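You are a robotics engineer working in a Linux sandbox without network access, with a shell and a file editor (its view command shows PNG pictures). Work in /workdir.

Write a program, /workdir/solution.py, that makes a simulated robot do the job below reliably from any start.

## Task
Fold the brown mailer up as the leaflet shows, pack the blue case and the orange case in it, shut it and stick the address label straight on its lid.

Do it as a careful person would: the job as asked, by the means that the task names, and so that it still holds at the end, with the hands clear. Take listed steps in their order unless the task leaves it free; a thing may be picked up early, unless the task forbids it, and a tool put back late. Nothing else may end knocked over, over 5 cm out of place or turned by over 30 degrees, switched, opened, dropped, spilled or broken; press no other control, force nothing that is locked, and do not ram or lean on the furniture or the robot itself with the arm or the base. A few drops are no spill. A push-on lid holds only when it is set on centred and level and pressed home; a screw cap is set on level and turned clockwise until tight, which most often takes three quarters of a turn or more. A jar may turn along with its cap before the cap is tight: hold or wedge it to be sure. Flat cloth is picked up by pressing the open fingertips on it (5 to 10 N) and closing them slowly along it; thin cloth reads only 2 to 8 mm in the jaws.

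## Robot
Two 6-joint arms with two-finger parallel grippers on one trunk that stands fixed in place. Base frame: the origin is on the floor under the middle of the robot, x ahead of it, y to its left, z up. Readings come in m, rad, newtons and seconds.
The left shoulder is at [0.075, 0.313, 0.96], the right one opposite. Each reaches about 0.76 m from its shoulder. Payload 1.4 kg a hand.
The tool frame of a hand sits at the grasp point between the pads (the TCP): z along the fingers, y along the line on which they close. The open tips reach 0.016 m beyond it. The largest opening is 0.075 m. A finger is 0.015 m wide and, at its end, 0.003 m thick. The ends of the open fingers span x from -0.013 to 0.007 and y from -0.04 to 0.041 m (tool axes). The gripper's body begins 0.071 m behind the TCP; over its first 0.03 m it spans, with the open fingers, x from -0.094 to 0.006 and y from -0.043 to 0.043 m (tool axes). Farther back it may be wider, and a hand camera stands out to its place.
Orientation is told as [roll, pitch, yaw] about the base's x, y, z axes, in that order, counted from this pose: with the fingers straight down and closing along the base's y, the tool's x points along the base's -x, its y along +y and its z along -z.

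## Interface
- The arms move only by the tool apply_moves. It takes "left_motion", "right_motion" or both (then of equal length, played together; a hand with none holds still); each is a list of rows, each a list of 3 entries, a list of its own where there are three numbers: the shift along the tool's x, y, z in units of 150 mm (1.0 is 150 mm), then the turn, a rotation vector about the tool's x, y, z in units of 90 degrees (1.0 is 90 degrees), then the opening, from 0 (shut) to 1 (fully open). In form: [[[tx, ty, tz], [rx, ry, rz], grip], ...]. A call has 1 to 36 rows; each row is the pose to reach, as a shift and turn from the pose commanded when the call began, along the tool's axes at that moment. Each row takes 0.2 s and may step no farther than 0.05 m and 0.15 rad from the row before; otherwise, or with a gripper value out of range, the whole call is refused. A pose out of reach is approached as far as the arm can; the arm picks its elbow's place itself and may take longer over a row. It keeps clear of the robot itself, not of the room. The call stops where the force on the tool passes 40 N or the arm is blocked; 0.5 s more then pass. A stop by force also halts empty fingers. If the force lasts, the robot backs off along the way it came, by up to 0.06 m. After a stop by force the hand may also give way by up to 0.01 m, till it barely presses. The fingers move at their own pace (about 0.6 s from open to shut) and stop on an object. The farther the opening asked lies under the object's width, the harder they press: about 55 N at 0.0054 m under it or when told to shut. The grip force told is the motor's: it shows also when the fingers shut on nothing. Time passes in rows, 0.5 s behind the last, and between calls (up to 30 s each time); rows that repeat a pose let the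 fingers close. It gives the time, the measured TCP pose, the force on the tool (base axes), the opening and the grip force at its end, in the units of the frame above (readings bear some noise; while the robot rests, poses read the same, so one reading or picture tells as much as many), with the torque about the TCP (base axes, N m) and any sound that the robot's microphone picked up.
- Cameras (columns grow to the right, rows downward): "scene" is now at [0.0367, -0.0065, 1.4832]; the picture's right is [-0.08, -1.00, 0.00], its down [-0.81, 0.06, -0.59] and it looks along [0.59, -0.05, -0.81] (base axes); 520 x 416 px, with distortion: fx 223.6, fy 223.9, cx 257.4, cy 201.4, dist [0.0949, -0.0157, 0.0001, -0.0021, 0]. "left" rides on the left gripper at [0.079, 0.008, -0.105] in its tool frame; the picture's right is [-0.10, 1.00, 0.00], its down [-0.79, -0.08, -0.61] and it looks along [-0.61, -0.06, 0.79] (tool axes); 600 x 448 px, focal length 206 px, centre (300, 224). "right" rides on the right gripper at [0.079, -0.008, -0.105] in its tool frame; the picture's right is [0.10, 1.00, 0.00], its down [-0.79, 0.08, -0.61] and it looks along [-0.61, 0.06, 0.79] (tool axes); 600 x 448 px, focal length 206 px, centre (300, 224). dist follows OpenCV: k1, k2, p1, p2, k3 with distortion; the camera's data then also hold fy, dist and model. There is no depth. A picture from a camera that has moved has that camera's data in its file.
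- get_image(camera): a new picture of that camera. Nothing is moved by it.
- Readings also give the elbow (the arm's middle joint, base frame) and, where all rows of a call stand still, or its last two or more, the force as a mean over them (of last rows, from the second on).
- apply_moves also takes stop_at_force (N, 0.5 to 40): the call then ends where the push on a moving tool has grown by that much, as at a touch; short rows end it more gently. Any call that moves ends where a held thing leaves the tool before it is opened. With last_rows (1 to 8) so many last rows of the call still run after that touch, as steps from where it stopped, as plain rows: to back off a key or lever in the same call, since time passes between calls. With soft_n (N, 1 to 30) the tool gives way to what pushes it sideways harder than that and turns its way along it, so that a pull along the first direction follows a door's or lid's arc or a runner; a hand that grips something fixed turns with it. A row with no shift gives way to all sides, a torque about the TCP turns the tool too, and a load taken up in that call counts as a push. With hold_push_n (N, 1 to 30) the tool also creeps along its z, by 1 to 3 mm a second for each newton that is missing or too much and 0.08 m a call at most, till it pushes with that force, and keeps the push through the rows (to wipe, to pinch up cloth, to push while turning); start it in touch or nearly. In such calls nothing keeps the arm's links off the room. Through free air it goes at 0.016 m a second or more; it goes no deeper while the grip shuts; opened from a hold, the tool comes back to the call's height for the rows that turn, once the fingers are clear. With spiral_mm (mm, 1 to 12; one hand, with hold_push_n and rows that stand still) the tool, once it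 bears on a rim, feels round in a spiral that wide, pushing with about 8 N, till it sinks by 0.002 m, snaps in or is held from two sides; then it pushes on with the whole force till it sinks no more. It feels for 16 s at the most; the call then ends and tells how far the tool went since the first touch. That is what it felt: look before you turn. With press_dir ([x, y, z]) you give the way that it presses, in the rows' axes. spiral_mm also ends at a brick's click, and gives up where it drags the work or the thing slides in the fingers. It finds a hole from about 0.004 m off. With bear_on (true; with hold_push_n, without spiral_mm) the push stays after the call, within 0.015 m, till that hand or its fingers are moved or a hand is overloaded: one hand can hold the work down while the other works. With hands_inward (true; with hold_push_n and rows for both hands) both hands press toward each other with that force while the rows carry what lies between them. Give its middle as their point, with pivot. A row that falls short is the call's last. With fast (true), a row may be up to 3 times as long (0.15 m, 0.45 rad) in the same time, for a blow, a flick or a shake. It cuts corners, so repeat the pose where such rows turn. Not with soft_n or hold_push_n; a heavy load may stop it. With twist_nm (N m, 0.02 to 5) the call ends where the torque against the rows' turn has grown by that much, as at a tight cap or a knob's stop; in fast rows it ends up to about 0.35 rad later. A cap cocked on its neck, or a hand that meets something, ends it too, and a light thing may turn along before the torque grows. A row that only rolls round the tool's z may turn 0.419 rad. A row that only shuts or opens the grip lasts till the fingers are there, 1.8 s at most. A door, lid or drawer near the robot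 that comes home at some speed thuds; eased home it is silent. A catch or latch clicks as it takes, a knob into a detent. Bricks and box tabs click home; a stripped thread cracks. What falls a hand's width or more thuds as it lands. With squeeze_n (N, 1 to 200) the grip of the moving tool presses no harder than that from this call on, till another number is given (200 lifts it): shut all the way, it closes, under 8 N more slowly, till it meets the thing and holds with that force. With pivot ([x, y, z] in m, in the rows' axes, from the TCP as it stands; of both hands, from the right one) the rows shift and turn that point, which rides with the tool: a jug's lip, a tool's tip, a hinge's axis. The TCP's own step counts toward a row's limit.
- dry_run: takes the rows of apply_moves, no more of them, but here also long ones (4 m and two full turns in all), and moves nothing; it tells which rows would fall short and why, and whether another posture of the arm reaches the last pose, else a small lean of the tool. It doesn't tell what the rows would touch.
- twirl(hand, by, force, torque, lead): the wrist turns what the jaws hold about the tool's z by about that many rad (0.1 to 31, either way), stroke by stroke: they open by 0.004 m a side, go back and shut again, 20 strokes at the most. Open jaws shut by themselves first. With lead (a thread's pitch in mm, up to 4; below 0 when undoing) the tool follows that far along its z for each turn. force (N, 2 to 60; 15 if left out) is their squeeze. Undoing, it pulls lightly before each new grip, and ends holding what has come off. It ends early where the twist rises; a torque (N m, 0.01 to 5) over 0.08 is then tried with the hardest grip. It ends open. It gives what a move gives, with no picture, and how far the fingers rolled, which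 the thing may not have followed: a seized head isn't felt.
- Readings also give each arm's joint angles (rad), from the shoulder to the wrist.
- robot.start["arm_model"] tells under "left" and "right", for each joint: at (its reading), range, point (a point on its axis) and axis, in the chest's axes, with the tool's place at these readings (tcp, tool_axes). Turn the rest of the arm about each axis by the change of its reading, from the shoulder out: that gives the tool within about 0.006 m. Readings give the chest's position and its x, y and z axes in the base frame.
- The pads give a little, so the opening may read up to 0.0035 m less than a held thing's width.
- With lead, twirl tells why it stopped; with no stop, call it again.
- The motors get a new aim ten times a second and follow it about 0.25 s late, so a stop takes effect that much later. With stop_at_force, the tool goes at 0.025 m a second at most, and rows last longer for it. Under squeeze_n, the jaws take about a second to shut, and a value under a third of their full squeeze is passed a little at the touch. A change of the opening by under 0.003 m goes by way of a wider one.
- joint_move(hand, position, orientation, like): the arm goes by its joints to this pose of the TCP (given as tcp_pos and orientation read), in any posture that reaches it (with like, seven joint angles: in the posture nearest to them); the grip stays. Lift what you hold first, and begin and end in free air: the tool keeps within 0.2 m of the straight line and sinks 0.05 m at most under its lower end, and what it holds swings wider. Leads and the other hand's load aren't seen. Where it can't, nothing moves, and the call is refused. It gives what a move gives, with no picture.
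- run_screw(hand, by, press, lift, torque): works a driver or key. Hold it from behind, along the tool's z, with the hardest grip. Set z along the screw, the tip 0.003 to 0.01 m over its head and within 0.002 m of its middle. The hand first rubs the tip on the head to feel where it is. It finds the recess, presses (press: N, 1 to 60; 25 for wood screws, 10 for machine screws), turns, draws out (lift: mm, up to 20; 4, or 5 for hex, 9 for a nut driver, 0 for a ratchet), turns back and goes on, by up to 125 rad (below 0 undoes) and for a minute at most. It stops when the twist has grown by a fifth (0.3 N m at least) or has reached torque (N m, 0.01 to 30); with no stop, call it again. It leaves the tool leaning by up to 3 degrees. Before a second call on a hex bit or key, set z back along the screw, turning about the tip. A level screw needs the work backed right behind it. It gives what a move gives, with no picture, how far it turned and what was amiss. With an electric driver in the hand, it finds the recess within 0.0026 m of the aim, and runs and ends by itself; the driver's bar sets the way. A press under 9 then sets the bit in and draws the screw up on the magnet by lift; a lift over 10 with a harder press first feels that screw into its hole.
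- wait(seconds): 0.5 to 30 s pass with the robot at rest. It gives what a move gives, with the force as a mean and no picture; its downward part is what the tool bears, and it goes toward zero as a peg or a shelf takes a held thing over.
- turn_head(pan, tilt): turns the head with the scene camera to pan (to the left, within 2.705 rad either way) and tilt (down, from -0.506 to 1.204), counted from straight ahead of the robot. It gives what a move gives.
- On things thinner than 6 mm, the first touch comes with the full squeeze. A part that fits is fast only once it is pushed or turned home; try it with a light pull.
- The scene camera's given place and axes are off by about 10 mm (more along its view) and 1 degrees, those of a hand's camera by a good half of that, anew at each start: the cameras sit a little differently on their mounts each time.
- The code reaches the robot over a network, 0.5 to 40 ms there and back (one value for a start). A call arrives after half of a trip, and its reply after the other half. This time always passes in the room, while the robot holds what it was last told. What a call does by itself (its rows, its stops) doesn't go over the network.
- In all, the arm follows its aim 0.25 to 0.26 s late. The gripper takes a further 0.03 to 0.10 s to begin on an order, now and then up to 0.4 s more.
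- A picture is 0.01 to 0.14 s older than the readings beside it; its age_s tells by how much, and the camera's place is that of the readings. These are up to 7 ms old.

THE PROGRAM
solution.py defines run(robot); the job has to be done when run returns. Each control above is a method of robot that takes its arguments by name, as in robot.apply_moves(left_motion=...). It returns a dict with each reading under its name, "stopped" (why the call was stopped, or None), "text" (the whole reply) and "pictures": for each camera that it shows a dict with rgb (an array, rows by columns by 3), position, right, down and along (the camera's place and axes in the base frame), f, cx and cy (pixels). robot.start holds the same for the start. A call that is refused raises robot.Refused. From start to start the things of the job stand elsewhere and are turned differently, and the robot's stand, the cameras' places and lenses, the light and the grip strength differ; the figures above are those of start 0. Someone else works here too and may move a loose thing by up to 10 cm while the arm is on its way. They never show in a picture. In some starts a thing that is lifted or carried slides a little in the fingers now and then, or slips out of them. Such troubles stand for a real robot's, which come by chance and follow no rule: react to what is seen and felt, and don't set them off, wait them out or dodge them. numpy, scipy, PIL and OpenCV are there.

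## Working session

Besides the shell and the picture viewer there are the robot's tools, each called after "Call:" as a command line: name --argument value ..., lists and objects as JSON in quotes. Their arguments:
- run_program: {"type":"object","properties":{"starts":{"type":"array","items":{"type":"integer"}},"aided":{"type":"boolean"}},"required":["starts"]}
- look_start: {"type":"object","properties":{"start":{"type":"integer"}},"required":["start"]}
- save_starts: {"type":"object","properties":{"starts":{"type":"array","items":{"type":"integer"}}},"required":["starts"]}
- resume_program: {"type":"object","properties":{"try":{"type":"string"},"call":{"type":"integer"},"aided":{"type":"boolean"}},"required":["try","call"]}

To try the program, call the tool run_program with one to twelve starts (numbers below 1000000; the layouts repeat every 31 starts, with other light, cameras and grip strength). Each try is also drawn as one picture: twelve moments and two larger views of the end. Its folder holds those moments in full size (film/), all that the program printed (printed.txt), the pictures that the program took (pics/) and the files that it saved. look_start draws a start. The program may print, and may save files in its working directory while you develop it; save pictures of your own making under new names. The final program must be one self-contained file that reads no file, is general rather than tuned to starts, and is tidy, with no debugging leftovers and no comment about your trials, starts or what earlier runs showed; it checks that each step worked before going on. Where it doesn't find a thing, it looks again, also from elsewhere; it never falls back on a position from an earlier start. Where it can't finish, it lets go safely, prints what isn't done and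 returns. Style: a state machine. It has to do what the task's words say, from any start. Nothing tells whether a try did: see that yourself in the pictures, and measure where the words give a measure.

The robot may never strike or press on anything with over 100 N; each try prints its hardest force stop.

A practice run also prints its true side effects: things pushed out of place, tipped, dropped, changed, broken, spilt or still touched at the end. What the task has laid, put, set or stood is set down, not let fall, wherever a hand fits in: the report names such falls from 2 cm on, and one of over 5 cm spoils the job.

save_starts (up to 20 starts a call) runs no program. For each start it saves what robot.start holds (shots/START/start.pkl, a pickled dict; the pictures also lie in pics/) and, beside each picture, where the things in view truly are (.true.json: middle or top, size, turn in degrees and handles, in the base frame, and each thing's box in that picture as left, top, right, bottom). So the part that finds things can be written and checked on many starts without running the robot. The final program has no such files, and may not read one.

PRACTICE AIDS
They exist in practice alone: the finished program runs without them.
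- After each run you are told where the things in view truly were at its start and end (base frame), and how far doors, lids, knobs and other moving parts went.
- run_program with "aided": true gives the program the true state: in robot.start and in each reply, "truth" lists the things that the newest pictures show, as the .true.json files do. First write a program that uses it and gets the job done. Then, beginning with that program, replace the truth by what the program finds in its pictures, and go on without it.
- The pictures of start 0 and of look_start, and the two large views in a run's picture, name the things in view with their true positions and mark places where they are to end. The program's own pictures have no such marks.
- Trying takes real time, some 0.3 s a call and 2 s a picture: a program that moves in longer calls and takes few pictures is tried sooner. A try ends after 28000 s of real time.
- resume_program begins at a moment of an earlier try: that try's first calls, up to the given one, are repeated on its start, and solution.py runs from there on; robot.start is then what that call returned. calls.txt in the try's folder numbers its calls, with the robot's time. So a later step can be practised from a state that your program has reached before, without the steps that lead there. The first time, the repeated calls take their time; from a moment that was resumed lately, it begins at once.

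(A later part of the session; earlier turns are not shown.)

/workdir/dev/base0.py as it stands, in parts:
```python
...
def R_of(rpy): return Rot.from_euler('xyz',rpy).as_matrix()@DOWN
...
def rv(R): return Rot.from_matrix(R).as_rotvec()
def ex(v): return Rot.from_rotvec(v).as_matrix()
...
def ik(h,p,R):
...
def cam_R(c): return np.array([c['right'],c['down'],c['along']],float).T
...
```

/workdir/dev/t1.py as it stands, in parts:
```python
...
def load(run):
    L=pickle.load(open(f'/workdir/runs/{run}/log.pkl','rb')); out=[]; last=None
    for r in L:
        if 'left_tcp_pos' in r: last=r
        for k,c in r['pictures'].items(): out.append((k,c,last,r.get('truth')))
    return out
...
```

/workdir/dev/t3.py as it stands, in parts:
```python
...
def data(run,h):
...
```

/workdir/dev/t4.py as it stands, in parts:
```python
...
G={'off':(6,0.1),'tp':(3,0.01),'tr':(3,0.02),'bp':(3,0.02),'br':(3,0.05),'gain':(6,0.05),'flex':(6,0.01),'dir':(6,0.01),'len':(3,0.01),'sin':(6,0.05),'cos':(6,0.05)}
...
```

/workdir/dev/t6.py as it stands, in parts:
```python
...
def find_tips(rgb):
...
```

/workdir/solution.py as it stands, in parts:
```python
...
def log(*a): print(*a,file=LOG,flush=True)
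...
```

View /workdir/my/mosaic.png

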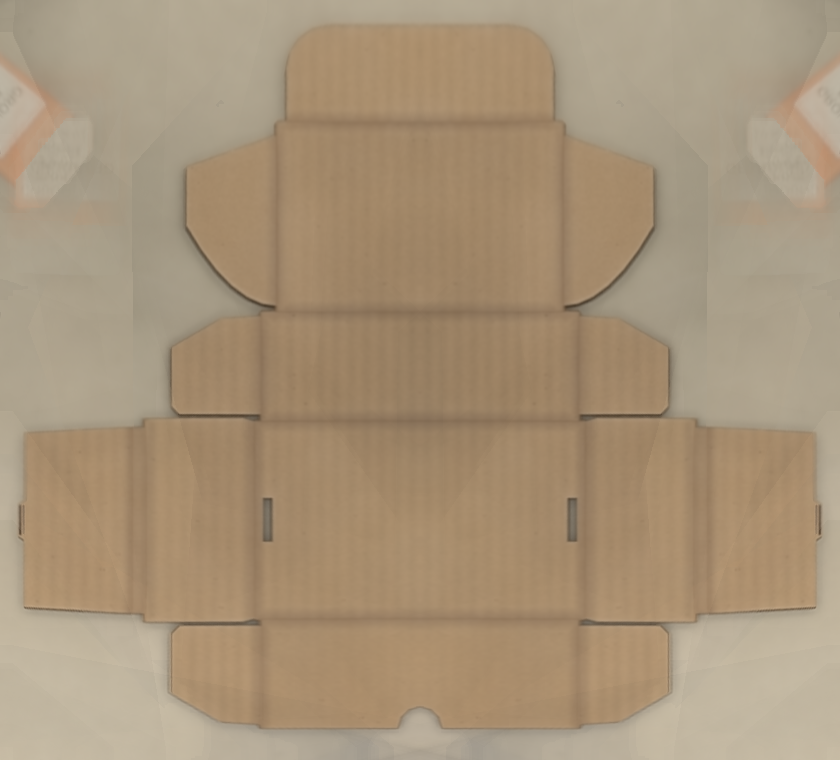

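View /workdir/start0/pics/000_scene.png

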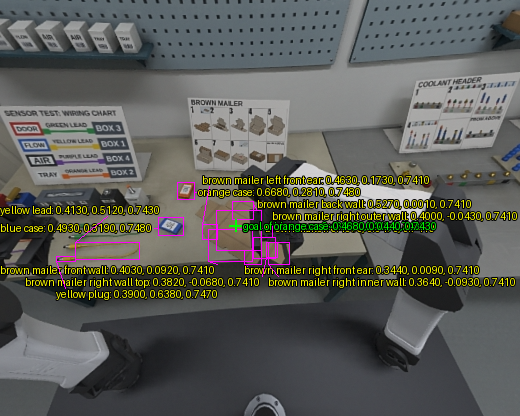

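```bash
cd /workdir; ls shots/0 shots/0/pics pics start0 start0/pics runs/006_start21 runs/006_start21/film; cat shots/0/pics/*scene.true.json | head -c 5000; cat runs/006_start21/printed.txt | head -30
```

```text
pics:

runs/006_start21:
calls.txt
film
film.png
log.pkl
pics
printed.txt
solution.py

runs/006_start21/film:
00_0s.png
01_3s.png
02_3s.png
03_8s.png
04_8s.png
05_12s.png
06_12s.png
07_19s.png
08_19s.png
09_20s.png
10_20s.png
11_20s.png

shots/0:
pics
start.pkl

shots/0/pics:
000_left.json
000_left.png
000_left.true.json
000_right.json
000_right.png
000_right.true.json
000_scene.json
000_scene.png
000_scene.true.json

start0:
pics

start0/pics:
000_left.json
000_left.png
000_right.json
000_right.png
000_scene.json
000_scene.png
{"time_s": 0.0, "things": [{"name": "brown mailer", "centre": [0.465, 0.047, 0.741], "size": [0.166, 0.099, 0.003], "yaw": -126.0, "tilt": 0, "foot_top_z": [0.74, 0.743], "box": [216, 210, 261, 250]}, {"name": "blue case", "centre": [0.493, 0.319, 0.748], "size": [0.044, 0.078, 0.017], "yaw": 154.0, "tilt": 0, "foot_top_z": [0.74, 0.757], "box": [158, 217, 183, 235]}, {"name": "brown mailer inside", "top": [0.468, 0.044, 0.743], "size": [0.122, 0.072], "yaw": -126.0}, {"name": "orange case", "centre": [0.668, 0.281, 0.748], "size": [0.044, 0.078, 0.017], "yaw": -102.0, "tilt": 0, "foot_top_z": [0.74, 0.757], "box": [177, 182, 194, 199]}, {"name": "address label", "centre": [0.542, -0.262, 0.815], "size": [0.05, 0.07, 0.0], "yaw": -116.0, "tilt": 0, "foot_top_z": [0.815, 0.816]}, {"name": "brown mailer right front ear", "centre": [0.344, 0.009, 0.741], "handles": [[0.338, -0.006, 0.741]], "moves": "turns", "axis": [-0.81, 0.59, 0.0], "pivot": [0.355, 0.028, 0.741], "now": -0.0, "shut_open": [90.0, 0.0], "box": [244, 250, 261, 264]}, {"name":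 "brown mailer right inner wall", "centre": [0.364, -0.093, 0.741], "handles": [[0.353, -0.108, 0.741]], "moves": "turns", "axis": [-0.81, 0.59, 0.0], "pivot": [0.38, -0.071, 0.741], "now": -0.0, "shut_open": [90.0, 0.0], "box": [268, 242, 289, 264]}, {"name": "brown mailer right wall top", "centre": [0.382, -0.068, 0.741], "moves": "turns", "axis": [-0.81, 0.59, 0.0], "pivot": [0.384, -0.065, 0.741], "now": -0.0, "shut_open": [90.0, 0.0], "box": [266, 242, 277, 257]}, {"name": "brown mailer right outer wall", "centre": [0.4, -0.043, 0.741], "moves": "turns", "axis": [-0.81, 0.59, 0.0], "pivot": [0.416, -0.021, 0.741], "now": -0.0, "shut_open": [90.0, 0.0], "box": [253, 237, 275, 258]}, {"name": "brown mailer front wall", "centre": [0.403, 0.092, 0.741], "moves": "turns", "axis": [0.59, 0.81, 0.0], "pivot": [0.425, 0.076, 0.741], "now": 0.0, "shut_open": [90.0, 0.0], "box": [208, 229, 252, 261]}, {"name": "brown mailer right back ear", "centre": [0.467, -0.08, 0.741], "handles": [[0.454, -0.091, 0.741]], "moves": "turns", "axis": [-0.81, 0.59, 0.0], "pivot": [0.481, -0.064, 0.741], "now": 0.0, "shut_open": [90.0, 0.0]}, {"name": "yellow lead", "centre": [0.413, 0.512, 0.743], "corners": [[0.39, 0.613, 0.747], [0.4, 0.425, 0.742], [0.432, 0.427, 0.742], [0.436, 0.613, 0.747]], "top_z": 0.747, "box": [75, 242, 139, 259]}, {"name": "brown mailer back wall", "centre": [0.527, 0.001, 0.741], "moves": "turns", "axis": [-0.59, -0.81, 0.0], "pivot": [0.505, 0.018, 0.741], "now": -0.0, "shut_open": [90.0, 0.0], "box": [232, 201, 253, 219]}, {"name": "yellow plug", "centre": [0.39, 0.638, 0.747], "size": [0.015, 0.015, 0.054], "yaw": 5.0, "tilt": 90, "foot_top_z": [0.74, 0.755], "box": [56, 256, 75, 261]}, {"name": "brown mailer right lid wing", "centre": [0.535, -0.117, 0.741], "handles":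 [[0.532, -0.138, 0.741]], "moves": "turns", "axis": [-0.81, 0.59, 0.0], "pivot": [0.545, -0.1, 0.741], "now": 0.0, "shut_open": [90.0, 0.0]}, {"name": "brown mailer left front ear", "centre": [0.463, 0.173, 0.741], "handles": [[0.475, 0.184, 0.741]], "moves": "turns", "axis": [0.81, -0.59, 0.0], "pivot": [0.449, 0.157, 0.741], "now": -0.0, "shut_open": [90.0, 0.0], "box": [202, 224, 217, 239]}]}left cmd [0.3  0.42 1.  ] err [-0.0004 -0.0015 -0.0007] rot [0.002 0.    0.002] F [-0.7, -0.3, -1.3] None
right cmd [ 0.3  -0.42  1.  ] err [ 0.0013 -0.0004 -0.0013] rot [-0.009 -0.002 -0.003] F [-0.9, 1.0, -0.4] None
left cmd [0.2924 0.0975 0.8053] err [0.0006 0.0015 0.0008] rot [ 0.0057 -0.0064  0.0013] F [-0.2, 1.2, 0.8] None
right cmd [ 0.3168 -0.1352  0.8291] err [ 0.0021 -0.002   0.0003] rot [-0.0048 -0.0116  0.0012] F [-0.9, 0.0, 0.2] None
left cmd [0.2924 0.0975 0.7753] err [0.002  0.0004 0.0019] rot [ 0.0009 -0.009   0.0013] F [0.1, 0.3, 1.3] None
right cmd [ 0.3168 -0.1352  0.7991] err [ 0.0007 -0.0013  0.0009] rot [-0.0053 -0.0066  0.0013] F [0.0, -0.5, 0.3] None
left cmd [0.2924 0.0975 0.7673] err [ 0.0016 -0.      0.0009] rot [ 0.0027 -0.0068 -0.0007] F [-0.6, -0.4, -0.1] None
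right cmd [ 0.3168 -0.1352  0.7911] err [ 0.0007 -0.0013  0.0001] rot [-0.0058 -0.0026  0.0013] F [-0.6, 0.0, 0.1] None
left cmd [0.2924 0.0975 0.7633] err [ 0.0014 -0.0002  0.0007] rot [ 0.0009 -0.009  -0.0007] F [0.3, 0.1, 0.6] None
right cmd [ 0.3168 -0.1352  0.7871] err [ 0.0012 -0.0005  0.0005] rot [-0.0058 -0.0026  0.0013] F [0.9, -1.1, 0.5] None
left cmd [0.2924 0.0975 0.7593] err [ 0.0009 -0.      0.0029] rot [ 0.0009 -0.009  -0.0007] F [-0.1, 0.4, 1.7] None
right cmd [ 0.3168 -0.1352  0.7831] err [ 0.0009 -0.0008  0.0007] rot [-0.006  -0.0006  0.0013] F [0.2, -1.3, 1.8] None
left cmd [0.2924 0.0975 0.7553] err [ 0.0005 -0.0003  0.0061] rot [-0.0015 -0.0052 -0.0017] F [-0.9, 2.5, 7.3] None
right cmd [ 0.3168 -0.1352  0.7791] err [ 0.0008 -0.0004  0.0042] rot [-0.006  -0.0006  0.0013] F [-0.8, -1.8, 2.9] None
left cmd [0.2924 0.0975 0.7513] err [ 0.0007 -0.0002  0.0099] rot [-0.0048 -0.0025  0.0003] F [-1.3, 3.5, 9.1] None
right cmd [ 0.3168 -0.1352  0.7751] err [ 0.0011 -0.0007  0.0082] rot [ 0.0008  0.0021 -0.0017] F [-0.7, -2.4, 5.8] None
left cmd [0.2924 0.0975 0.7473] err [ 0.0006 -0.0003  0.0136] rot [-0.0067 -0.0027  0.0023] F [-0.4, 3.9, 13.1] None
right cmd [ 0.3168 -0.1352  0.7711] err [ 0.0013 -0.0007  0.0117] rot [ 0.0043  0.0075 -0.0067] F [-1.0, -3.4, 9.7] None
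left cmd [0.2924 0.0975 0.7433] err [ 0.001  -0.0006  0.0175] rot [-0.0124  0.0027  0.0033] F [-0.1, 5.5, 15.4] None
right cmd [ 0.3168 -0.1352  0.7711] err [ 0.0013 -0.0007  0.0119] rot [ 0.0053  0.0076 -0.0067] F [-0.6, -3.6, 7.8] None
left cmd [0.2924 0.0975 0.7393] err [ 0.0013 -0.0004  0.0211] rot [-0.0202  0.0099  0.0054] F [-1.9, 7.5, 20.5] None
right cmd [ 0.3168 -0.1352  0.7711] err [ 0.0014 -0.0007  0.0119] rot [ 0.0053  0.0076 -0.0067] F [-0.8, -4.7, 7.3] None
left cmd [0.2924 0.0975 0.7353] err [0.001  0.0001 0.0249] rot [-0.0288  0.015   0.0055] F [-1.2, 7.6, 23.3] None
right cmd [ 0.3168 -0.1352  0.7711] err [ 0.0014 -0.0007  0.0119] rot [ 0.0053  0.0076 -0.0067] F [-0.2, -3.0, 7.5] None
right cmd [ 0.3158 -0.1253  0.7751] err [ 0.0029 -0.0084  0.0083] rot [-0.0079  0.0204 -0.0277] F [1.4, -7.6, 9.0] None
{'m': ([0.296, 0.063, 0.741], -84.0, 0), 'riw': -0.0, 'rwt': -0.0, 'low': 0.0, 'bw': 0.0, 'fw': 0.0, 'row': 0.0, 'lbe': 0.0, 'lfe': 0.0, 'lwt': -0.0, 'rbe': 0.0, 'rfe': 0.0}
right cmd [ 0.3147 -0.1153  0.7771] err [ 0.0044 -0.0156  0.006 ] rot [-0.0453  0.0242 -0.0361] F [0.3, -7.9, 7.8] None
{'m': ([0.296, 0.063, 0.741], -84.0, 0), 'riw': -0.0, 'rwt': -0.0, 'low': 0.0, 'bw': 0.0, 'fw': 0.0, 'row': 0.0, 'lbe': 0.0, 'lfe': 0.0, 'lwt': -0.0, 'rbe': 0.0, 'rfe': 0.0}
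right cmd [ 0.314  -0.1084  0.7791] err [ 0.0068 -0.0071  0.0045] rot [-0.0349 -0.0125 -0.0109] F [0.1, -2.9, 3.9] None
{'m': ([0.296, 0.063, 0.741], -84.0, 0), 'riw': -0.0, 'rwt': -0.0, 'low': 0.0, 'row': 0.0, 'bw': 0.0, 'fw': 0.0, 'lbe': 0.0, 'lfe': 0.0, 'lwt': -0.0, 'rbe': 0.0, 'rfe': 0.0}
```

```bash
cd /workdir; cat dev/t8.py; echo ------; cat dev/t9.py; echo -----; python - <<'E'
import pickle
L=pickle.load(open('runs/006_start21/log.pkl','rb'))
print(L[20]['text'][:2500]); print(L[20].keys())
E
cat runs/008_start13/solution.py | sed -n '/^def run/,$p'
```

```text
from t3 import *
import re
for run in RUNS:
    rows={'left':[],'right':[]}
    for l in open(f'/workdir/runs/{run}/printed.txt'):
        m=re.match(r'(\w+) cmd \[(.*?)\] err \[(.*?)\] rot \[(.*?)\]',l)
        if m: rows[m[1]].append([np.array(m[i].split(),float) for i in(2,3,4)])
    L=[r for r in pickle.load(open(f'/workdir/runs/{run}/log.pkl','rb')) if 'left_tcp_pos' in r]
    for h in SIDE:
        E=[];Q=[]
        for p,e,ro in rows[h]:
            r=min(L,key=lambda r:np.linalg.norm(r[h+'_tcp_pos']-(p+e))); R=R_of(r[h+'_orientation'])
            qm=ik(h,p+e,R); qc=ik(h,p,ex(-ro)@R); E.append(qm-qc); Q.append(qc)
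        E=np.array(E)[1:]; dq=np.diff(Q,axis=0); out=[]
        for j in range(6):
            s=np.sign(dq[:,j]); u=abs(dq[:,j])>0.04; A=np.c_[s,s*0+1][u]; x=np.linalg.lstsq(A,E[u,j],rcond=None)[0]
            out.append('%5.1f %5.1f %4.1f'%(x[0]*1e3,x[1]*1e3,(E[u,j]-A@x).std()*1e3))
        print(run,h.ljust(5),' | '.join(out))
------
from t6 import *
from t4 import *
TIP=np.array([[0.005,-0.039,0.016],[0.005,0.039,0.016]])
for run in RUNS:
  for h in SIDE:
    P=[(c,r) for k,c,r,_ in load(run) if k==h and r[h+'_finger_gap']>0.07]
    T=np.median([t for t in (find_tips(c['rgb']) for c,r in P) if t is not None],0)
    c,r=P[0]; R=R_of(r[h+'_orientation']); p=np.array(r[h+'_tcp_pos'])
    x=least_squares(lambda x:(project(c,(TIP+x)@R.T+p)-T).ravel(),np.zeros(3))
    D=DD[run,h]; E=np.array([pt+Rt@x.x-p for q,p,R,pt,Rt,r in D])*1000
    print(run,h,'tp',(x.x*1000).round(1),x.fun.round(1),'true tcp - read: mean',E.mean(0).round(1),'std',E.std(0).round(1))
    if run=='008_start13' and h=='left':
        for (q,p,R,pt,Rt,r),e in zip(D,E): print(q.round(2),p.round(2),rpy_of(R).round(1),e.round(1),np.degrees(rv(Rt@R.T)).round(1))
-----
time: 18.5
left_tcp_pos: [0.2934, 0.0975, 0.7603]
left_orientation: [-0.328, 0.019, 0.11]
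left_wrist_force: [-0.7, 7.7, 23.2]
left_wrist_torque: [0.09, 0.02, 0.01]
left_finger_gap: 0.0003
left_grip_force: 43.3
left_joint angles: [0.483, 0.499, 0.0, 2.241, 0.229, 1.29, 0.621]
left_elbow: [0.1904, 0.2306, 1.1908]
right_tcp_pos: [0.3177, -0.1128, 0.7881]
right_orientation: [0.731, -0.004, 0.091]
right_wrist_force: [1.9, -5.5, -1.9]
right_wrist_torque: [-0.14, -0.04, 0.04]
right_finger_gap: 0.0751
right_grip_force: 0.2
right_joint angles: [0.253, 0.546, 0.0, 2.182, 0.265, 0.852, 0.216]
right_elbow: [0.2131, -0.2598, 1.1879]
right joints allow a turn about the tool's z of: [1.92, -2.443]
chest position: [-0.0002, -0.0, 0.96]
chest axes: [[1.0, 0.0, 0.0002], [0.0, 1.0, 0.0], [-0.0002, 0.0, 1.0]]
head pan, tilt: [-0.012, 1.091]
dict_keys(['stopped', 'text', 'time', 'left_tcp_pos', 'left_orientation', 'left_wrist_force', 'left_wrist_torque', 'left_finger_gap', 'left_grip_force', 'left_joint angles', 'left_elbow', 'right_tcp_pos', 'right_orientation', 'right_wrist_force', 'right_wrist_torque', 'right_finger_gap', 'right_grip_force', 'right_joint angles', 'right_elbow', "right joints allow a turn about the tool's z of", 'chest position', 'chest axes', 'head pan, tilt', 'truth', 'pictures'])
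def run(robot):
    b=Bot(robot)
    b.go(left=([0.3,0.42,1.0],R_of([0,0,0]),1),right=([0.3,-0.42,1.0],R_of([0,0,0]),1))
    b.pic('scene')
    m=angles(b.log[-1])['m']; c=np.array([m[0][0],m[0][1],0.74])
    rng=np.random.default_rng(3)
    for h in ('left','right'):
        s=SIDE[h]; poses=[]
        while len(poses)<16:
            R=Rz(rng.uniform(-1.3,1.3)-s*0.3)@DOWN
            R=ex(np.r_[rng.uniform(-0.1,0.8)*-s,rng.uniform(-0.6,0.25),0])@R
            p=c+np.r_[rng.uniform(-0.07,0.1),rng.uniform(-0.05,0.12)*s,rng.uniform(0.08,0.2)]
            if not ok(h,p,R,0.1): continue
            q=ik(h,p,R)
            if q[2]>2.0: continue
            cam=p+R@[0.079,0,-0.105]
            if cam[2]<0.83: continue
            d=R.T@(c-cam); d/=np.linalg.norm(d)
            if d@[-0.25,0,0.97]<0.9: continue
            poses.append((p,R))
        cur=(b.p[h],b.R[h]); order=[]
        while poses:
            i=int(np.argmin([np.linalg.norm(p-cur[0])*5+np.linalg.norm(rv(R.T@cur[1])) for p,R in poses])); cur=poses.pop(i); order.append(cur)
        order+=order[-2:-6:-1]
        for i,(p,R) in enumerate(order):
            b.go(hold=1,**{h:(p,R,1 if i%4==0 else 0)}); b.pic(h)
            if i==5: b.pic('scene')
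        b.go(**{h:([0.3,0.42*s,1.0],R_of([0,0,0]),1)})
    b.save()
```

View /workdir/runs/006_start21/film.png

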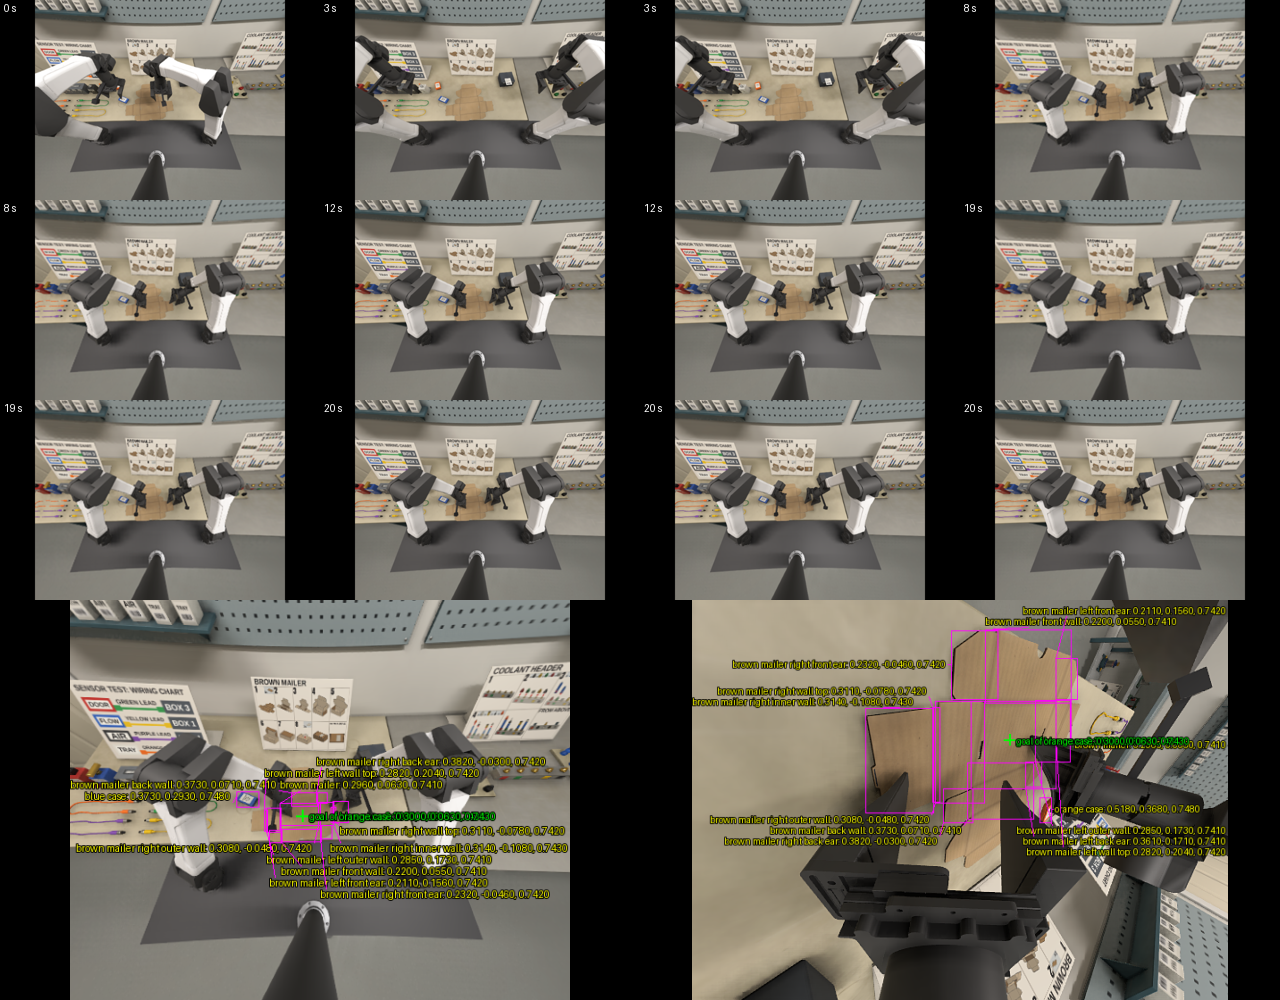

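```bash
mkdir -p /workdir/src; cd /workdir; cat > src/a_geom.py <<'E'
import cv2
import numpy as np
from scipy.ndimage import gaussian_filter1d
from scipy.optimize import least_squares
from scipy.spatial.transform import Rotation

# ---------------------------------------------------------------- geometry

TABLE = 0.74
HANDS = ("left", "right")
SIDE = {"left": 1, "right": -1}
OTHER = {"left": "right", "right": "left"}
DOWN = np.diag([-1.0, 1.0, -1.0])
EX, EY, EZ = np.eye(3)
DEG = np.pi / 180


def rot_x(a):
    c, s = np.cos(a), np.sin(a)
    return np.array([[1, 0, 0], [0, c, -s], [0, s, c]])


def rot_y(a):
    c, s = np.cos(a), np.sin(a)
    return np.array([[c, 0, s], [0, 1, 0], [-s, 0, c]])


def rot_z(a):
    c, s = np.cos(a), np.sin(a)
    return np.array([[c, -s, 0], [s, c, 0], [0, 0, 1]])


def rot(vector):
    return cv2.Rodrigues(np.asarray(vector, float))[0]


def rotvec(R):
    return Rotation.from_matrix(R).as_rotvec()


def unit(v):
    v = np.asarray(v, float)
    return v / np.linalg.norm(v)


def wrap(a, period=2 * np.pi):
    return (a + period / 2) % period - period / 2


def aim(fingers, camera_side):
    """Tool axes with the fingers along one direction and the camera toward another."""
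    z = unit(fingers)
    y = unit(np.cross(z, camera_side))
    return np.array([np.cross(y, z), y, z]).T


# ---------------------------------------------------------------- arm kinematics

Q_LOW = np.array([-2.583, -1.536, 0.45, -1.536, 0.035, -2.059])
Q_HIGH = np.array([3.019, 2.059, 3.054, 1.536, 3.107, 2.059])
UPPER, FORE, FORE_BEND = 0.264, np.hypot(0.245, 0.06), np.arctan2(0.06, 0.245)
WRIST = np.array([0.044, 0, 0.1663])


def shoulder(hand):
    return np.array([0.06, 0.3 * SIDE[hand], 0.96])


def joints_for(hand, p, R):
    """Joint angles that give a tool pose, or None when it is out of reach."""
    s = SIDE[hand]
    w = p - R @ WRIST - shoulder(hand)
    pan = np.arctan2(w[1], w[0])
    M = rot_z(-pan) @ R @ DOWN
    pitch, lean, roll = np.arctan2(M[0, 2], M[2, 2]), -np.arcsin(M[1, 2]), np.arctan2(M[1, 0], M[1, 1])
    r, z = np.hypot(w[0], w[1]) - 0.02 + 0.074 * np.sin(pitch), w[2] + 0.074 * np.cos(pitch)
    c = (r * r + z * z - UPPER ** 2 - FORE ** 2) / (2 * UPPER * FORE)
    if abs(c) > 1:
        return None
    bend = np.arccos(c)
    q2 = np.arctan2(r, z) - np.arctan2(FORE * np.sin(bend), UPPER + FORE * np.cos(bend))
    q3 = bend + FORE_BEND
    return np.array([-s * pan, q2, q3, pitch - q2 - q3 + np.pi, np.pi / 2 + s * lean, s * roll])


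def chain(hand, q):
    """Tool position and axes at some joint angles, and the places of the arm's joints."""
    s = SIDE[hand]
    R = rot_z(-s * q[0])
    points = [shoulder(hand) + R @ [0.02, 0, 0]]
    for angle, link in ((q[1], [0, 0, UPPER]), (q[2] - np.pi / 2, [0.245, 0, 0.06]), (q[3] - np.pi / 2, [0, 0, -0.074])):
        R = R @ rot_y(angle)
        points.append(points[-1] + R @ link)
    motor = points[-1] + R[:, 0] * 0.065
    R = R @ rot_x(s * (q[4] - np.pi / 2)) @ rot_z(s * q[5]) @ DOWN
    return points[-1] + R @ WRIST, R, points + [motor]


def joint_margin(hand, p, R):
    q = joints_for(hand, p, R)
    return -1.0 if q is None else min((q - Q_LOW).min(), (Q_HIGH - q).min())
E
cat > dev/cal.py <<'E'
# offline calibration of a start from the 008 data
import sys; sys.path.insert(0,'/workdir/dev'); sys.path.insert(0,'/workdir/src')
from t6 import *
import a_geom as G
TIP=np.array([[0.005,-0.039,0.016],[0.005,0.039,0.016]])
def calib(run,h,tips=True):
    P=[(c,r) for k,c,r,_ in load(run) if k==h and r[h+'_finger_gap']>0.07]
    T=np.median([t for t in (find_tips(c['rgb']) for c,r in P) if t is not None],0)
    c,r=P[0]; R=R_of(r[h+'_orientation']); p=np.array(r[h+'_tcp_pos'])
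    pc=R.T@(c['position']-p); Rc=R.T@cam_R(c)
    D=data(run,h)
    def tipuv(x):
        Q=ex(x[12:15]); X=((TIP-x[9:12])@Q-pc)@Rc
        return X[:,:2]/X[:,2:]*c['f']+[c['cx'],c['cy']]
    def res(x):
        o=[]
        for q,p,R,pt,Rt,r in D:
            pp,RR,_=G.chain(h,q+x[:6]); pp=pp+x[6:9]+RR@x[9:12]; RR=RR@ex(x[12:15])
            o+=[(pp-pt)*1000,np.degrees(rv(RR@Rt.T))*4]
        return np.r_[np.concatenate(o),x[:6]/[.015,.03,.03,.07,.03,.03],x[6:9]/0.004,x[9:12]/0.01,x[12:15]/0.015,(tipuv(x)-T).ravel()/(0.3 if tips else 1e3)]
    s=least_squares(res,np.zeros(15)); x=s.x; r=s.fun[:6*len(D)].reshape(-1,6)
    print(run,h,np.degrees(x[:6]).round(1),(x[6:12]*1000).round(1),np.degrees(x[12:]).round(1),'rms',r[:,:3].std(0).round(1),(r[:,3:].std(0)/4).round(2),(tipuv(x)-T).ravel().round(1))
    return x
if __name__=='__main__':
    for run in RUNS:
        for h in SIDE: calib(run,h,False)
        o={h:calib(run,h) for h in SIDE}
        pickle.dump(o,open(f'/workdir/my/cal_{run.split("start")[1]}.pkl','wb'))
E
python dev/cal.py; python - <<'E'
import sys; sys.path.insert(0,'/workdir/dev'); sys.path.insert(0,'/workdir/src')
from base0 import *
import a_geom as G
q=np.array([0.3,0.5,1.8,0.6,1.2,0.7])
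for h in SIDE:
    p,R,_=G.chain(h,q); print(G.joints_for(h,p,R),ik(h,p,R))
E
```

```text
008_start13 left [-0.7 -0.3  1.8 -5.6 -1.   0.8] [-16.4  -0.2   5.3   0.3  -7.2  -0.7] [ 0.3  0.2 -0.2] rms [2.2 0.8 2.1] [0.21 0.31 0.25] [5.4 0.8 2.7 2.1]
008_start13 right [ 0.7  0.3 -0.2 -0.3  1.4 -1.4] [ -1.1  -0.1   1.    2.   -5.7 -14.1] [-0.2 -0.2 -0.3] rms [0.6 1.3 0.6] [0.18 0.1  0.16] [ 0.4 -2.  -0.7 -1. ]
008_start13 left [-0.6 -0.3  1.2 -5.1 -1.   1.8] [-18.1  -0.1   4.   -1.3  -4.8   0.2] [0.2 0.1 0.7] rms [2.2 1.1 2.4] [0.21 0.31 0.24] [ 1.3  0.5 -0.5 -0. ]
008_start13 right [ 0.8  0.3 -0.2 -0.4  1.4 -1.8] [ -1.1  -0.9   2.7   2.4  -5.7 -12.6] [-0.1 -0.2  0.2] rms [0.8 1.2 0.6] [0.18 0.11 0.16] [ 0.1 -0.2 -0.2  0.1]
008_start26 left [ 0.   0.1  0.4 -1.4  0.4 -0.4] [-3.3  0.6  0.  -2.1 -2.7 -0.4] [-0.4 -0.6  0.1] rms [0.9 1.  0.8] [0.2  0.12 0.18] [-0.1  0.6 -2.9 -0.1]
008_start26 right [ 0.3  0.1  0.3 -2.9  1.9  1.4] [-9.4  2.3  2.7 -0.   3.2  7.9] [ 0.  -0.5  0.3] rms [1.  1.4 0.9] [0.19 0.16 0.2 ] [ 1.1  2.5 -1.6 -0.2]
008_start26 left [-0.1 -0.   0.5 -1.3  0.4 -1.1] [-3.7  0.7  0.7 -2.9 -3.6  1. ] [-0.4 -0.6 -0.5] rms [1.1 1.  0.9] [0.2  0.12 0.18] [ 0.6 -0.  -0.8  0.3]
008_start26 right [ 0.4 -0.1  0.4 -2.8  1.9  2.5] [-9.2  1.2  2.4 -1.5  3.1  9. ] [ 0.  -0.6 -0.7] rms [1.1 1.6 1. ] [0.19 0.17 0.2 ] [ 0.7  0.6 -0.5 -0.1]
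008_start7 left [-0.4 -0.1  0.9 -1.8 -0.1  1.1] [-4.8 -1.5  1.3 -4.2 -4.8  7.5] [-0.  -0.8 -0.2] rms [0.8 1.5 0.9] [0.21 0.18 0.25] [ 1.2 -1.1 -2.3 -0.5]
008_start7 right [ 0.3  0.3 -0.3 -2.3  1.1  0.4] [ -8.5   1.4  -1.4 -10.1   5.   17. ] [ 0.3 -0.   0.1] rms [0.8 1.7 0.9] [0.15 0.11 0.18] [ 2.6  2.  -2.1  1.8]
008_start7 left [-0.4 -0.2  0.9 -1.8 -0.1  1.1] [-5.3 -1.2  2.7 -4.9 -5.1  9.8] [-0.  -0.8 -0.2] rms [1.  1.6 0.9] [0.22 0.17 0.25] [ 0.7 -0.1 -0.8  0.3]
008_start7 right [ 0.3  0.1 -0.1 -2.4  1.1  0.3] [ -9.1  -0.1  -0.6 -12.4   5.3  18.8] [ 0.4 -0.1  0.2] rms [1. 2. 1.] [0.16 0.11 0.18] [ 0.8  0.3 -0.8  0.2]
[0.3 0.5 1.8 0.6 1.2 0.7] [0.3 0.5 1.8 0.6 1.2 0.7]
[0.3 0.5 1.8 0.6 1.2 0.7] [0.3 0.5 1.8 0.6 1.2 0.7]
```

```bash
cd /workdir; sed -i 's#x\[6:9\]/0.004#x[6:9]/0.02#' dev/cal.py; python dev/cal.py; cat dev/t4.py
```

```text
008_start13 left [-0.8  0.   1.6 -5.7 -1.   0.7] [-17.7   0.    7.2   0.3  -7.2  -0. ] [ 0.3  0.2 -0.1] rms [2.2 0.7 2.2] [0.22 0.31 0.25] [5.2 1.3 2.9 2.6]
008_start13 right [ 0.7  0.4 -0.2 -0.4  1.4 -1.4] [ -1.2  -0.1   1.3   2.   -5.7 -14. ] [-0.2 -0.2 -0.3] rms [0.6 1.3 0.6] [0.18 0.1  0.16] [ 0.4 -1.9 -0.7 -0.9]
008_start13 left [-0.7 -0.   1.  -5.1 -1.   1.7] [-19.3  -0.3   5.   -1.4  -4.8   0.3] [0.2 0.1 0.8] rms [2.2 1.1 2.5] [0.22 0.31 0.24] [ 1.2  0.5 -0.4 -0. ]
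008_start13 right [ 0.8  0.4 -0.2 -0.5  1.4 -1.8] [ -1.2  -1.    3.3   2.3  -5.7 -12.5] [-0.1 -0.2  0.2] rms [0.8 1.2 0.6] [0.18 0.11 0.16] [ 0.1 -0.2 -0.2  0.1]
008_start26 left [ 0.   0.1  0.3 -1.4  0.4 -0.4] [-3.5  0.6  0.2 -2.1 -2.7 -0.3] [-0.4 -0.6  0.1] rms [0.9 1.  0.8] [0.2  0.12 0.18] [-0.1  0.6 -2.9 -0.1]
008_start26 right [ 0.3  0.2  0.3 -3.   1.9  1.4] [-10.1   2.5   3.6   0.    3.2   8.1] [ 0.  -0.5  0.3] rms [1.  1.4 0.8] [0.2  0.16 0.2 ] [ 1.   2.8 -1.6  0.1]
008_start26 left [-0.1  0.   0.5 -1.3  0.4 -1.1] [-3.9  0.7  0.9 -2.9 -3.6  1. ] [-0.4 -0.6 -0.5] rms [1.1 1.  0.9] [0.2  0.13 0.18] [ 0.6 -0.  -0.8  0.3]
008_start26 right [ 0.3 -0.   0.4 -2.8  1.9  2.4] [-9.8  1.4  2.9 -1.5  3.1  9. ] [ 0.  -0.6 -0.7] rms [1.  1.6 1. ] [0.19 0.17 0.2 ] [ 0.7  0.6 -0.5 -0.1]
008_start7 left [-0.4 -0.   0.8 -1.9 -0.1  1.1] [-5.1 -1.7  1.7 -4.2 -4.8  7.7] [-0.  -0.8 -0.2] rms [0.8 1.5 0.8] [0.22 0.17 0.25] [ 1.2 -0.9 -2.3 -0.4]
008_start7 right [ 0.2  0.3 -0.4 -2.3  1.1  0.4] [ -9.1   1.7  -1.5 -10.1   5.   17. ] [ 0.3 -0.   0.1] rms [0.8 1.7 0.9] [0.16 0.11 0.18] [ 2.6  1.9 -2.1  1.7]
008_start7 left [-0.5 -0.1  0.9 -1.8 -0.1  1. ] [-5.7 -1.4  3.2 -4.9 -5.1  9.8] [ 0.  -0.8 -0.2] rms [1.  1.6 0.8] [0.22 0.17 0.25] [ 0.7 -0.  -0.8  0.3]
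008_start7 right [ 0.3  0.2 -0.2 -2.3  1.1  0.2] [ -9.7   0.   -0.6 -12.4   5.3  18.8] [ 0.4 -0.1  0.2] rms [1. 2. 1.] [0.16 0.11 0.18] [ 0.8  0.3 -0.8  0.2]
from t3 import *
def grav(h,q):
    p,R,ax=fk(h,q); pts=[(ax[1][1]+ax[2][1])/2,(ax[2][1]+ax[3][1])/2,ax[3][1],ax[4][1],ax[4][1]+R@[0,0,0.07]]; ms=[1.4,1.0,0.45,0.4,0.8]; first=[1,2,3,4,5]
    return np.array([sum(ax[j][0]@np.cross(pt-ax[j][1],[0,0,-9.81*m]) for pt,m,f in zip(pts,ms,first) if f>=j) for j in range(6)])
G={'off':(6,0.1),'tp':(3,0.01),'tr':(3,0.02),'bp':(3,0.02),'br':(3,0.05),'gain':(6,0.05),'flex':(6,0.01),'dir':(6,0.01),'len':(3,0.01),'sin':(6,0.05),'cos':(6,0.05)}
def model(h,q,g,dq,x):
    pp,RR,ax=fk(h,q+x['off']+x['gain']*(q-[.5,.7,1.4,.8,1.4,0])+x['flex']*g+x['dir']*dq+x['sin']*np.sin(2*q)+x['cos']*np.cos(2*q))
    for j in range(3):
        d=ax[j+2][1]-ax[j+1][1]; pp=pp+d/np.linalg.norm(d)*x['len'][j]
    pp=pp+RR@x['tp']; RR=RR@ex(x['tr']); Q=ex(x['br']); o=np.array([0.4,0,0.74])
    return Q@(pp-o)+o+x['bp'],Q@RR
DD={(run,h):data(run,h) for run in RUNS for h in SIDE}
def fitm(groups,show=False):
    out=[]
    for (run,h),D in DD.items():
        qs=[d[0] for d in D]; dq=[np.zeros(6)]+[np.sign(b-a) for a,b in zip(qs,qs[1:])]; gs=[grav(h,q) for q in qs]
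        sig=np.concatenate([np.full(G[g][0],G[g][1]) for g in groups])
        def un(v):
            x={g:np.zeros(G[g][0]) for g in G}; i=0
            for g in groups: x[g]=v[i:i+G[g][0]]; i+=G[g][0]
            return x
        def res(v):
            x=un(v); o=[]
            for (q,p,R,pt,Rt,r),g,d in zip(D,gs,dq):
                pp,RR=model(h,q,g,d,x); o+=[(pp-pt)*1000,np.degrees(rv(RR@Rt.T))*3]
            return np.r_[np.concatenate(o),v/sig*0.5]
        v=least_squares(res,np.zeros(len(sig)),method='lm',max_nfev=6*len(sig)).x; r=res(v)[:-len(v)].reshape(-1,6)
        out.append((np.sqrt((r[:,:3]**2).mean()),np.sqrt((r[:,3:]**2).mean())/3))
        if show: print(run,h,{g:(a*(1000 if g in('tp','bp','len') else 57.3)).round(1).tolist() for g,a in un(v).items() if g in groups})
    print(groups,np.array(out).T.round(2).tolist())
if __name__=='__main__':
    b=['off','tp','tr']
    for e in ([],['bp'],['bp','br'],['gain'],['flex'],['dir'],['len']): fitm(b+e)
    fitm(b+['bp'],True)
```

```bash
cd /workdir; cat > dev/cal2.py <<'E'
from cal import *
for run in RUNS:
  for h in SIDE:
    D=data(run,h)
    def res(x):
        o=[]
        for q,p,R,pt,Rt,r in D:
            pp=G.chain(h,q+x[15:21]+x[:6]*x[21])[0]; RR=G.chain(h,q+x[:6])[1]; pp=pp+x[6:9]+RR@x[9:12]; RR=RR@ex(x[12:15])
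            o+=[(pp-pt)*1000,np.degrees(rv(RR@Rt.T))*4]
        return np.r_[np.concatenate(o),x[:6]/[.015,.03,.03,.07,.03,.03],x[6:9]/0.02,x[9:12]/0.01,x[12:15]/0.015,x[15:21]/PR,(x[21]-.5)/2]
    for PR in (1e-5,0.05):
        s=least_squares(res,np.zeros(22)); x=s.x; r=s.fun[:6*len(D)].reshape(-1,6)
        print(run,h,np.degrees(x[:6]).round(1),(x[6:12]*1000).round(1),np.degrees(x[15:21]+x[:6]*x[21]).round(1),x[21].round(2),'rms',r[:,:3].std(0).round(1),(r[:,3:].std(0)/4).round(2))
E
python dev/cal2.py; python dev/t9.py
```

```text
008_start13 left [-0.8  0.4  1.7 -6.1 -1.   0.7] [-16.8  -0.    8.8   0.2  -7.3  -0.4] [-0.7  0.3  1.5 -5.4 -0.9  0.6] 0.89 rms [2.1 0.7 2.2] [0.22 0.31 0.25]
008_start13 left [-0.6 -0.2  0.1 -4.  -0.9  0.8] [-17.5  -2.3   9.5   0.   -7.   -0.5] [-1.1  0.4  1.5 -5.3 -1.2  0.9] 1.25 rms [2.1 0.7 2.1] [0.2  0.32 0.24]
008_start13 right [ 0.7  0.5 -0.3 -0.5  1.4 -1.4] [ -1.5   0.2   1.4   2.   -6.  -14. ] [ 0.6  0.4 -0.2 -0.4  1.2 -1.1] 0.83 rms [0.6 1.3 0.5] [0.18 0.1  0.16]
008_start13 right [ 0.5  0.1 -0.1 -0.2  1.4 -1.5] [  2.   -2.2   3.    1.8  -5.4 -14. ] [ 1.1  0.6 -0.2  0.   1.2 -2. ] 0.97 rms [0.6 1.1 0.5] [0.18 0.09 0.16]
008_start26 left [-0.   1.3  0.5 -2.7  0.4 -0.4] [-1.8 -0.   0.2 -2.4 -2.3 -1. ] [-0.   0.3  0.1 -0.7  0.1 -0.1] 0.27 rms [0.8 0.9 0.8] [0.19 0.13 0.18]
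008_start26 left [-0.  -0.  -0.1 -0.8  0.4 -0.4] [-1.   0.3  1.2 -2.5 -2.2 -1.1] [-0.1  0.6  0.1 -0.7 -0.6 -0.3] 0.47 rms [0.8 0.8 0.7] [0.19 0.13 0.18]
008_start26 right [ 0.5  1.   0.4 -4.   2.   1.5] [-6.8  3.2  5.  -0.6  3.1  7.2] [ 0.3  0.5  0.2 -2.2  1.2  0.9] 0.57 rms [0.9 1.1 0.8] [0.17 0.17 0.19]
008_start26 right [ 0.5 -0.2 -0.4 -2.1  2.   1.6] [-5.   5.6  6.1 -0.9  3.1  6.3] [ 0.4  0.9 -0.  -1.3  1.7  1.4] 0.71 rms [0.8 1.  0.8] [0.17 0.17 0.19]
008_start7 left [-0.5  0.8  1.5 -3.4 -0.1  1. ] [-3.2 -1.4  1.6 -4.4 -5.4  6.9] [-0.2  0.3  0.5 -1.1 -0.   0.3] 0.33 rms [0.7 1.4 0.8] [0.22 0.16 0.25]
008_start7 left [-0.5 -0.  -0.1 -1.  -0.1  1. ] [-1.9 -2.5  3.4 -4.7 -4.8  6.4] [-0.3  0.7  0.4 -0.7 -0.4  0.8] 0.62 rms [0.7 1.3 0.9] [0.22 0.16 0.24]
008_start7 right [ 0.4  1.4 -0.9 -3.   1.3  0.5] [ -5.9   3.4   0.7 -10.8   4.7  16.1] [ 0.2  0.7 -0.4 -1.5  0.6  0.2] 0.49 rms [0.8 1.4 0.9] [0.12 0.12 0.18]
008_start7 right [ 0.4 -0.1 -0.3 -2.   1.3  0.5] [ -5.9   2.7   1.4 -10.8   4.4  16.3] [ 0.2  0.8 -0.5 -1.6  0.4  0.5] 0.62 rms [0.8 1.4 0.8] [0.12 0.12 0.18]
008_start13 left tp [ 2.6  4.7 -1.9] [-0.  -0.2  0.   0.2] true tcp - read: mean [-6.3 -5.2  6.7] std [2.5 3.8 3.9]
[0.57 0.7  1.45 0.81 1.7  0.47] [0.42 0.07 0.83] [ 0.  -0.2 -0.1] [-5.7 -8.3  3.9] [-3.6 -2.7  1.5]
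[0.67 0.61 1.41 0.93 1.63 0.51] [0.39 0.03 0.88] [-0.  -0.2 -0.2] [ -5.6 -10.3   3.5] [-3.6 -2.3  1.5]
[0.68 0.85 1.01 1.28 1.52 0.33] [0.38 0.01 0.88] [-0.   0.  -0.3] [-4.7 -9.5  0. ] [-3.4 -2.4  2. ]
[0.65 0.7  1.24 0.78 1.63 0.29] [ 0.46 -0.    0.89] [-0.1 -0.4 -0.3] [-7.7 -7.6  5.5] [-4.  -2.3  0.6]
[0.48 0.6  1.72 0.13 1.21 0.1 ] [0.47 0.01 0.85] [-0.4 -0.7 -0.4] [-8.9 -1.2 10.7] [-3.  -2.9 -0.1]
[ 0.62  0.77  1.32  0.63  1.43 -0.5 ] [ 0.47 -0.    0.85] [ 0.1 -0.4 -1.2] [-5.9 -3.7  6.2] [-3.5 -2.4  1.1]
[ 0.33  0.72  1.42  0.83  1.02 -0.75] [0.46 0.1  0.84] [-0.3 -0.5 -1.1] [-14.    2.1  -4.6] [-1.7 -1.8  1.4]
[ 0.39  0.48  1.6   0.83  1.04 -0.37] [0.4  0.08 0.9 ] [-0.4 -0.4 -0.7] [-3.6 -3.6  5.6] [-2.5 -3.2  1.3]
[0.42 0.84 1.03 1.08 1.4  0.6 ] [0.47 0.06 0.88] [-0.2 -0.1  0.2] [-3.6 -5.3  5.9] [-2.8 -2.9  1.5]
[0.23 0.74 1.56 0.42 1.02 0.52] [0.49 0.09 0.83] [-0.7 -0.1  0.2] [-7.3  0.1 11.5] [-1.9 -3.2  0.9]
[0.19 0.94 1.2  0.9  0.92 1.08] [0.5  0.08 0.85] [-0.4  0.5  0.7] [-5.8  0.4  8.2] [-1.7 -3.7  1.2]
[0.48 0.68 1.5  0.79 1.49 1.15] [0.43 0.05 0.84] [-0.2 -0.   0.7] [-3.7 -7.3  6.9] [-3.2 -3.1  1.5]
[0.48 0.43 1.86 0.56 1.44 1.12] [0.39 0.06 0.85] [-0.3 -0.   0.6] [-4.5 -6.   9.8] [-3.4 -3.   1.2]
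[0.69 0.46 1.88 0.36 1.77 1.46] [0.4  0.   0.85] [-0.4 -0.2  0.9] [-7.4 -8.2 10.2] [-4.  -2.4  0.8]
[0.67 0.47 1.64 0.4  1.73 1.04] [ 0.45 -0.02  0.91] [-0.5 -0.4  0.5] [-9.8 -8.7  9.2] [-3.7 -2.6  0.3]
[0.69 0.46 1.86 0.36 1.77 1.46] [0.41 0.   0.85] [-0.4 -0.2  0.9] [-7.3 -7.3 10.2] [-4.1 -2.4  0.8]
[0.48 0.43 1.88 0.56 1.44 1.12] [0.38 0.06 0.85] [-0.3 -0.   0.6] [-4.8 -6.6  9.5] [-3.4 -3.   1.2]
[0.48 0.66 1.5  0.8  1.49 1.15] [0.43 0.05 0.84] [-0.2 -0.   0.7] [-4.2 -7.9  7.2] [-3.1 -3.2  1.4]
[0.19 0.93 1.21 0.89 0.92 1.09] [0.5  0.08 0.85] [-0.4  0.5  0.8] [-5.5  1.   8.4] [-1.7 -3.7  1.3]
008_start13 right tp [-2.1  5.7 12.2] [ 0.  -0.3 -0.   0.3] true tcp - read: mean [-0.3  1.1  0.6] std [0.9 1.6 1.3]
008_start26 left tp [ 4.   3.6 -2.5] [ 0.   0.2 -0.  -0.2] true tcp - read: mean [-1.2  1.3  0. ] std [1.6 1.3 1. ]
008_start26 right tp [  2.4  -3.2 -10.1] [-0.1  0.9  0.1 -1. ] true tcp - read: mean [-2.7  5.7  2.8] std [1.4 1.5 2. ]
008_start7 left tp [  5.8   5.2 -11.2] [ 0.   0.1 -0.  -0.1] true tcp - read: mean [-2.8 -0.1  1.5] std [1.2 2.1 1. ]
008_start7 right tp [ 13.2  -5.3 -19.9] [-0.  0.  0. -0.] true tcp - read: mean [-2.5  5.6  1.1] std [1.5 1.8 1.6]
```

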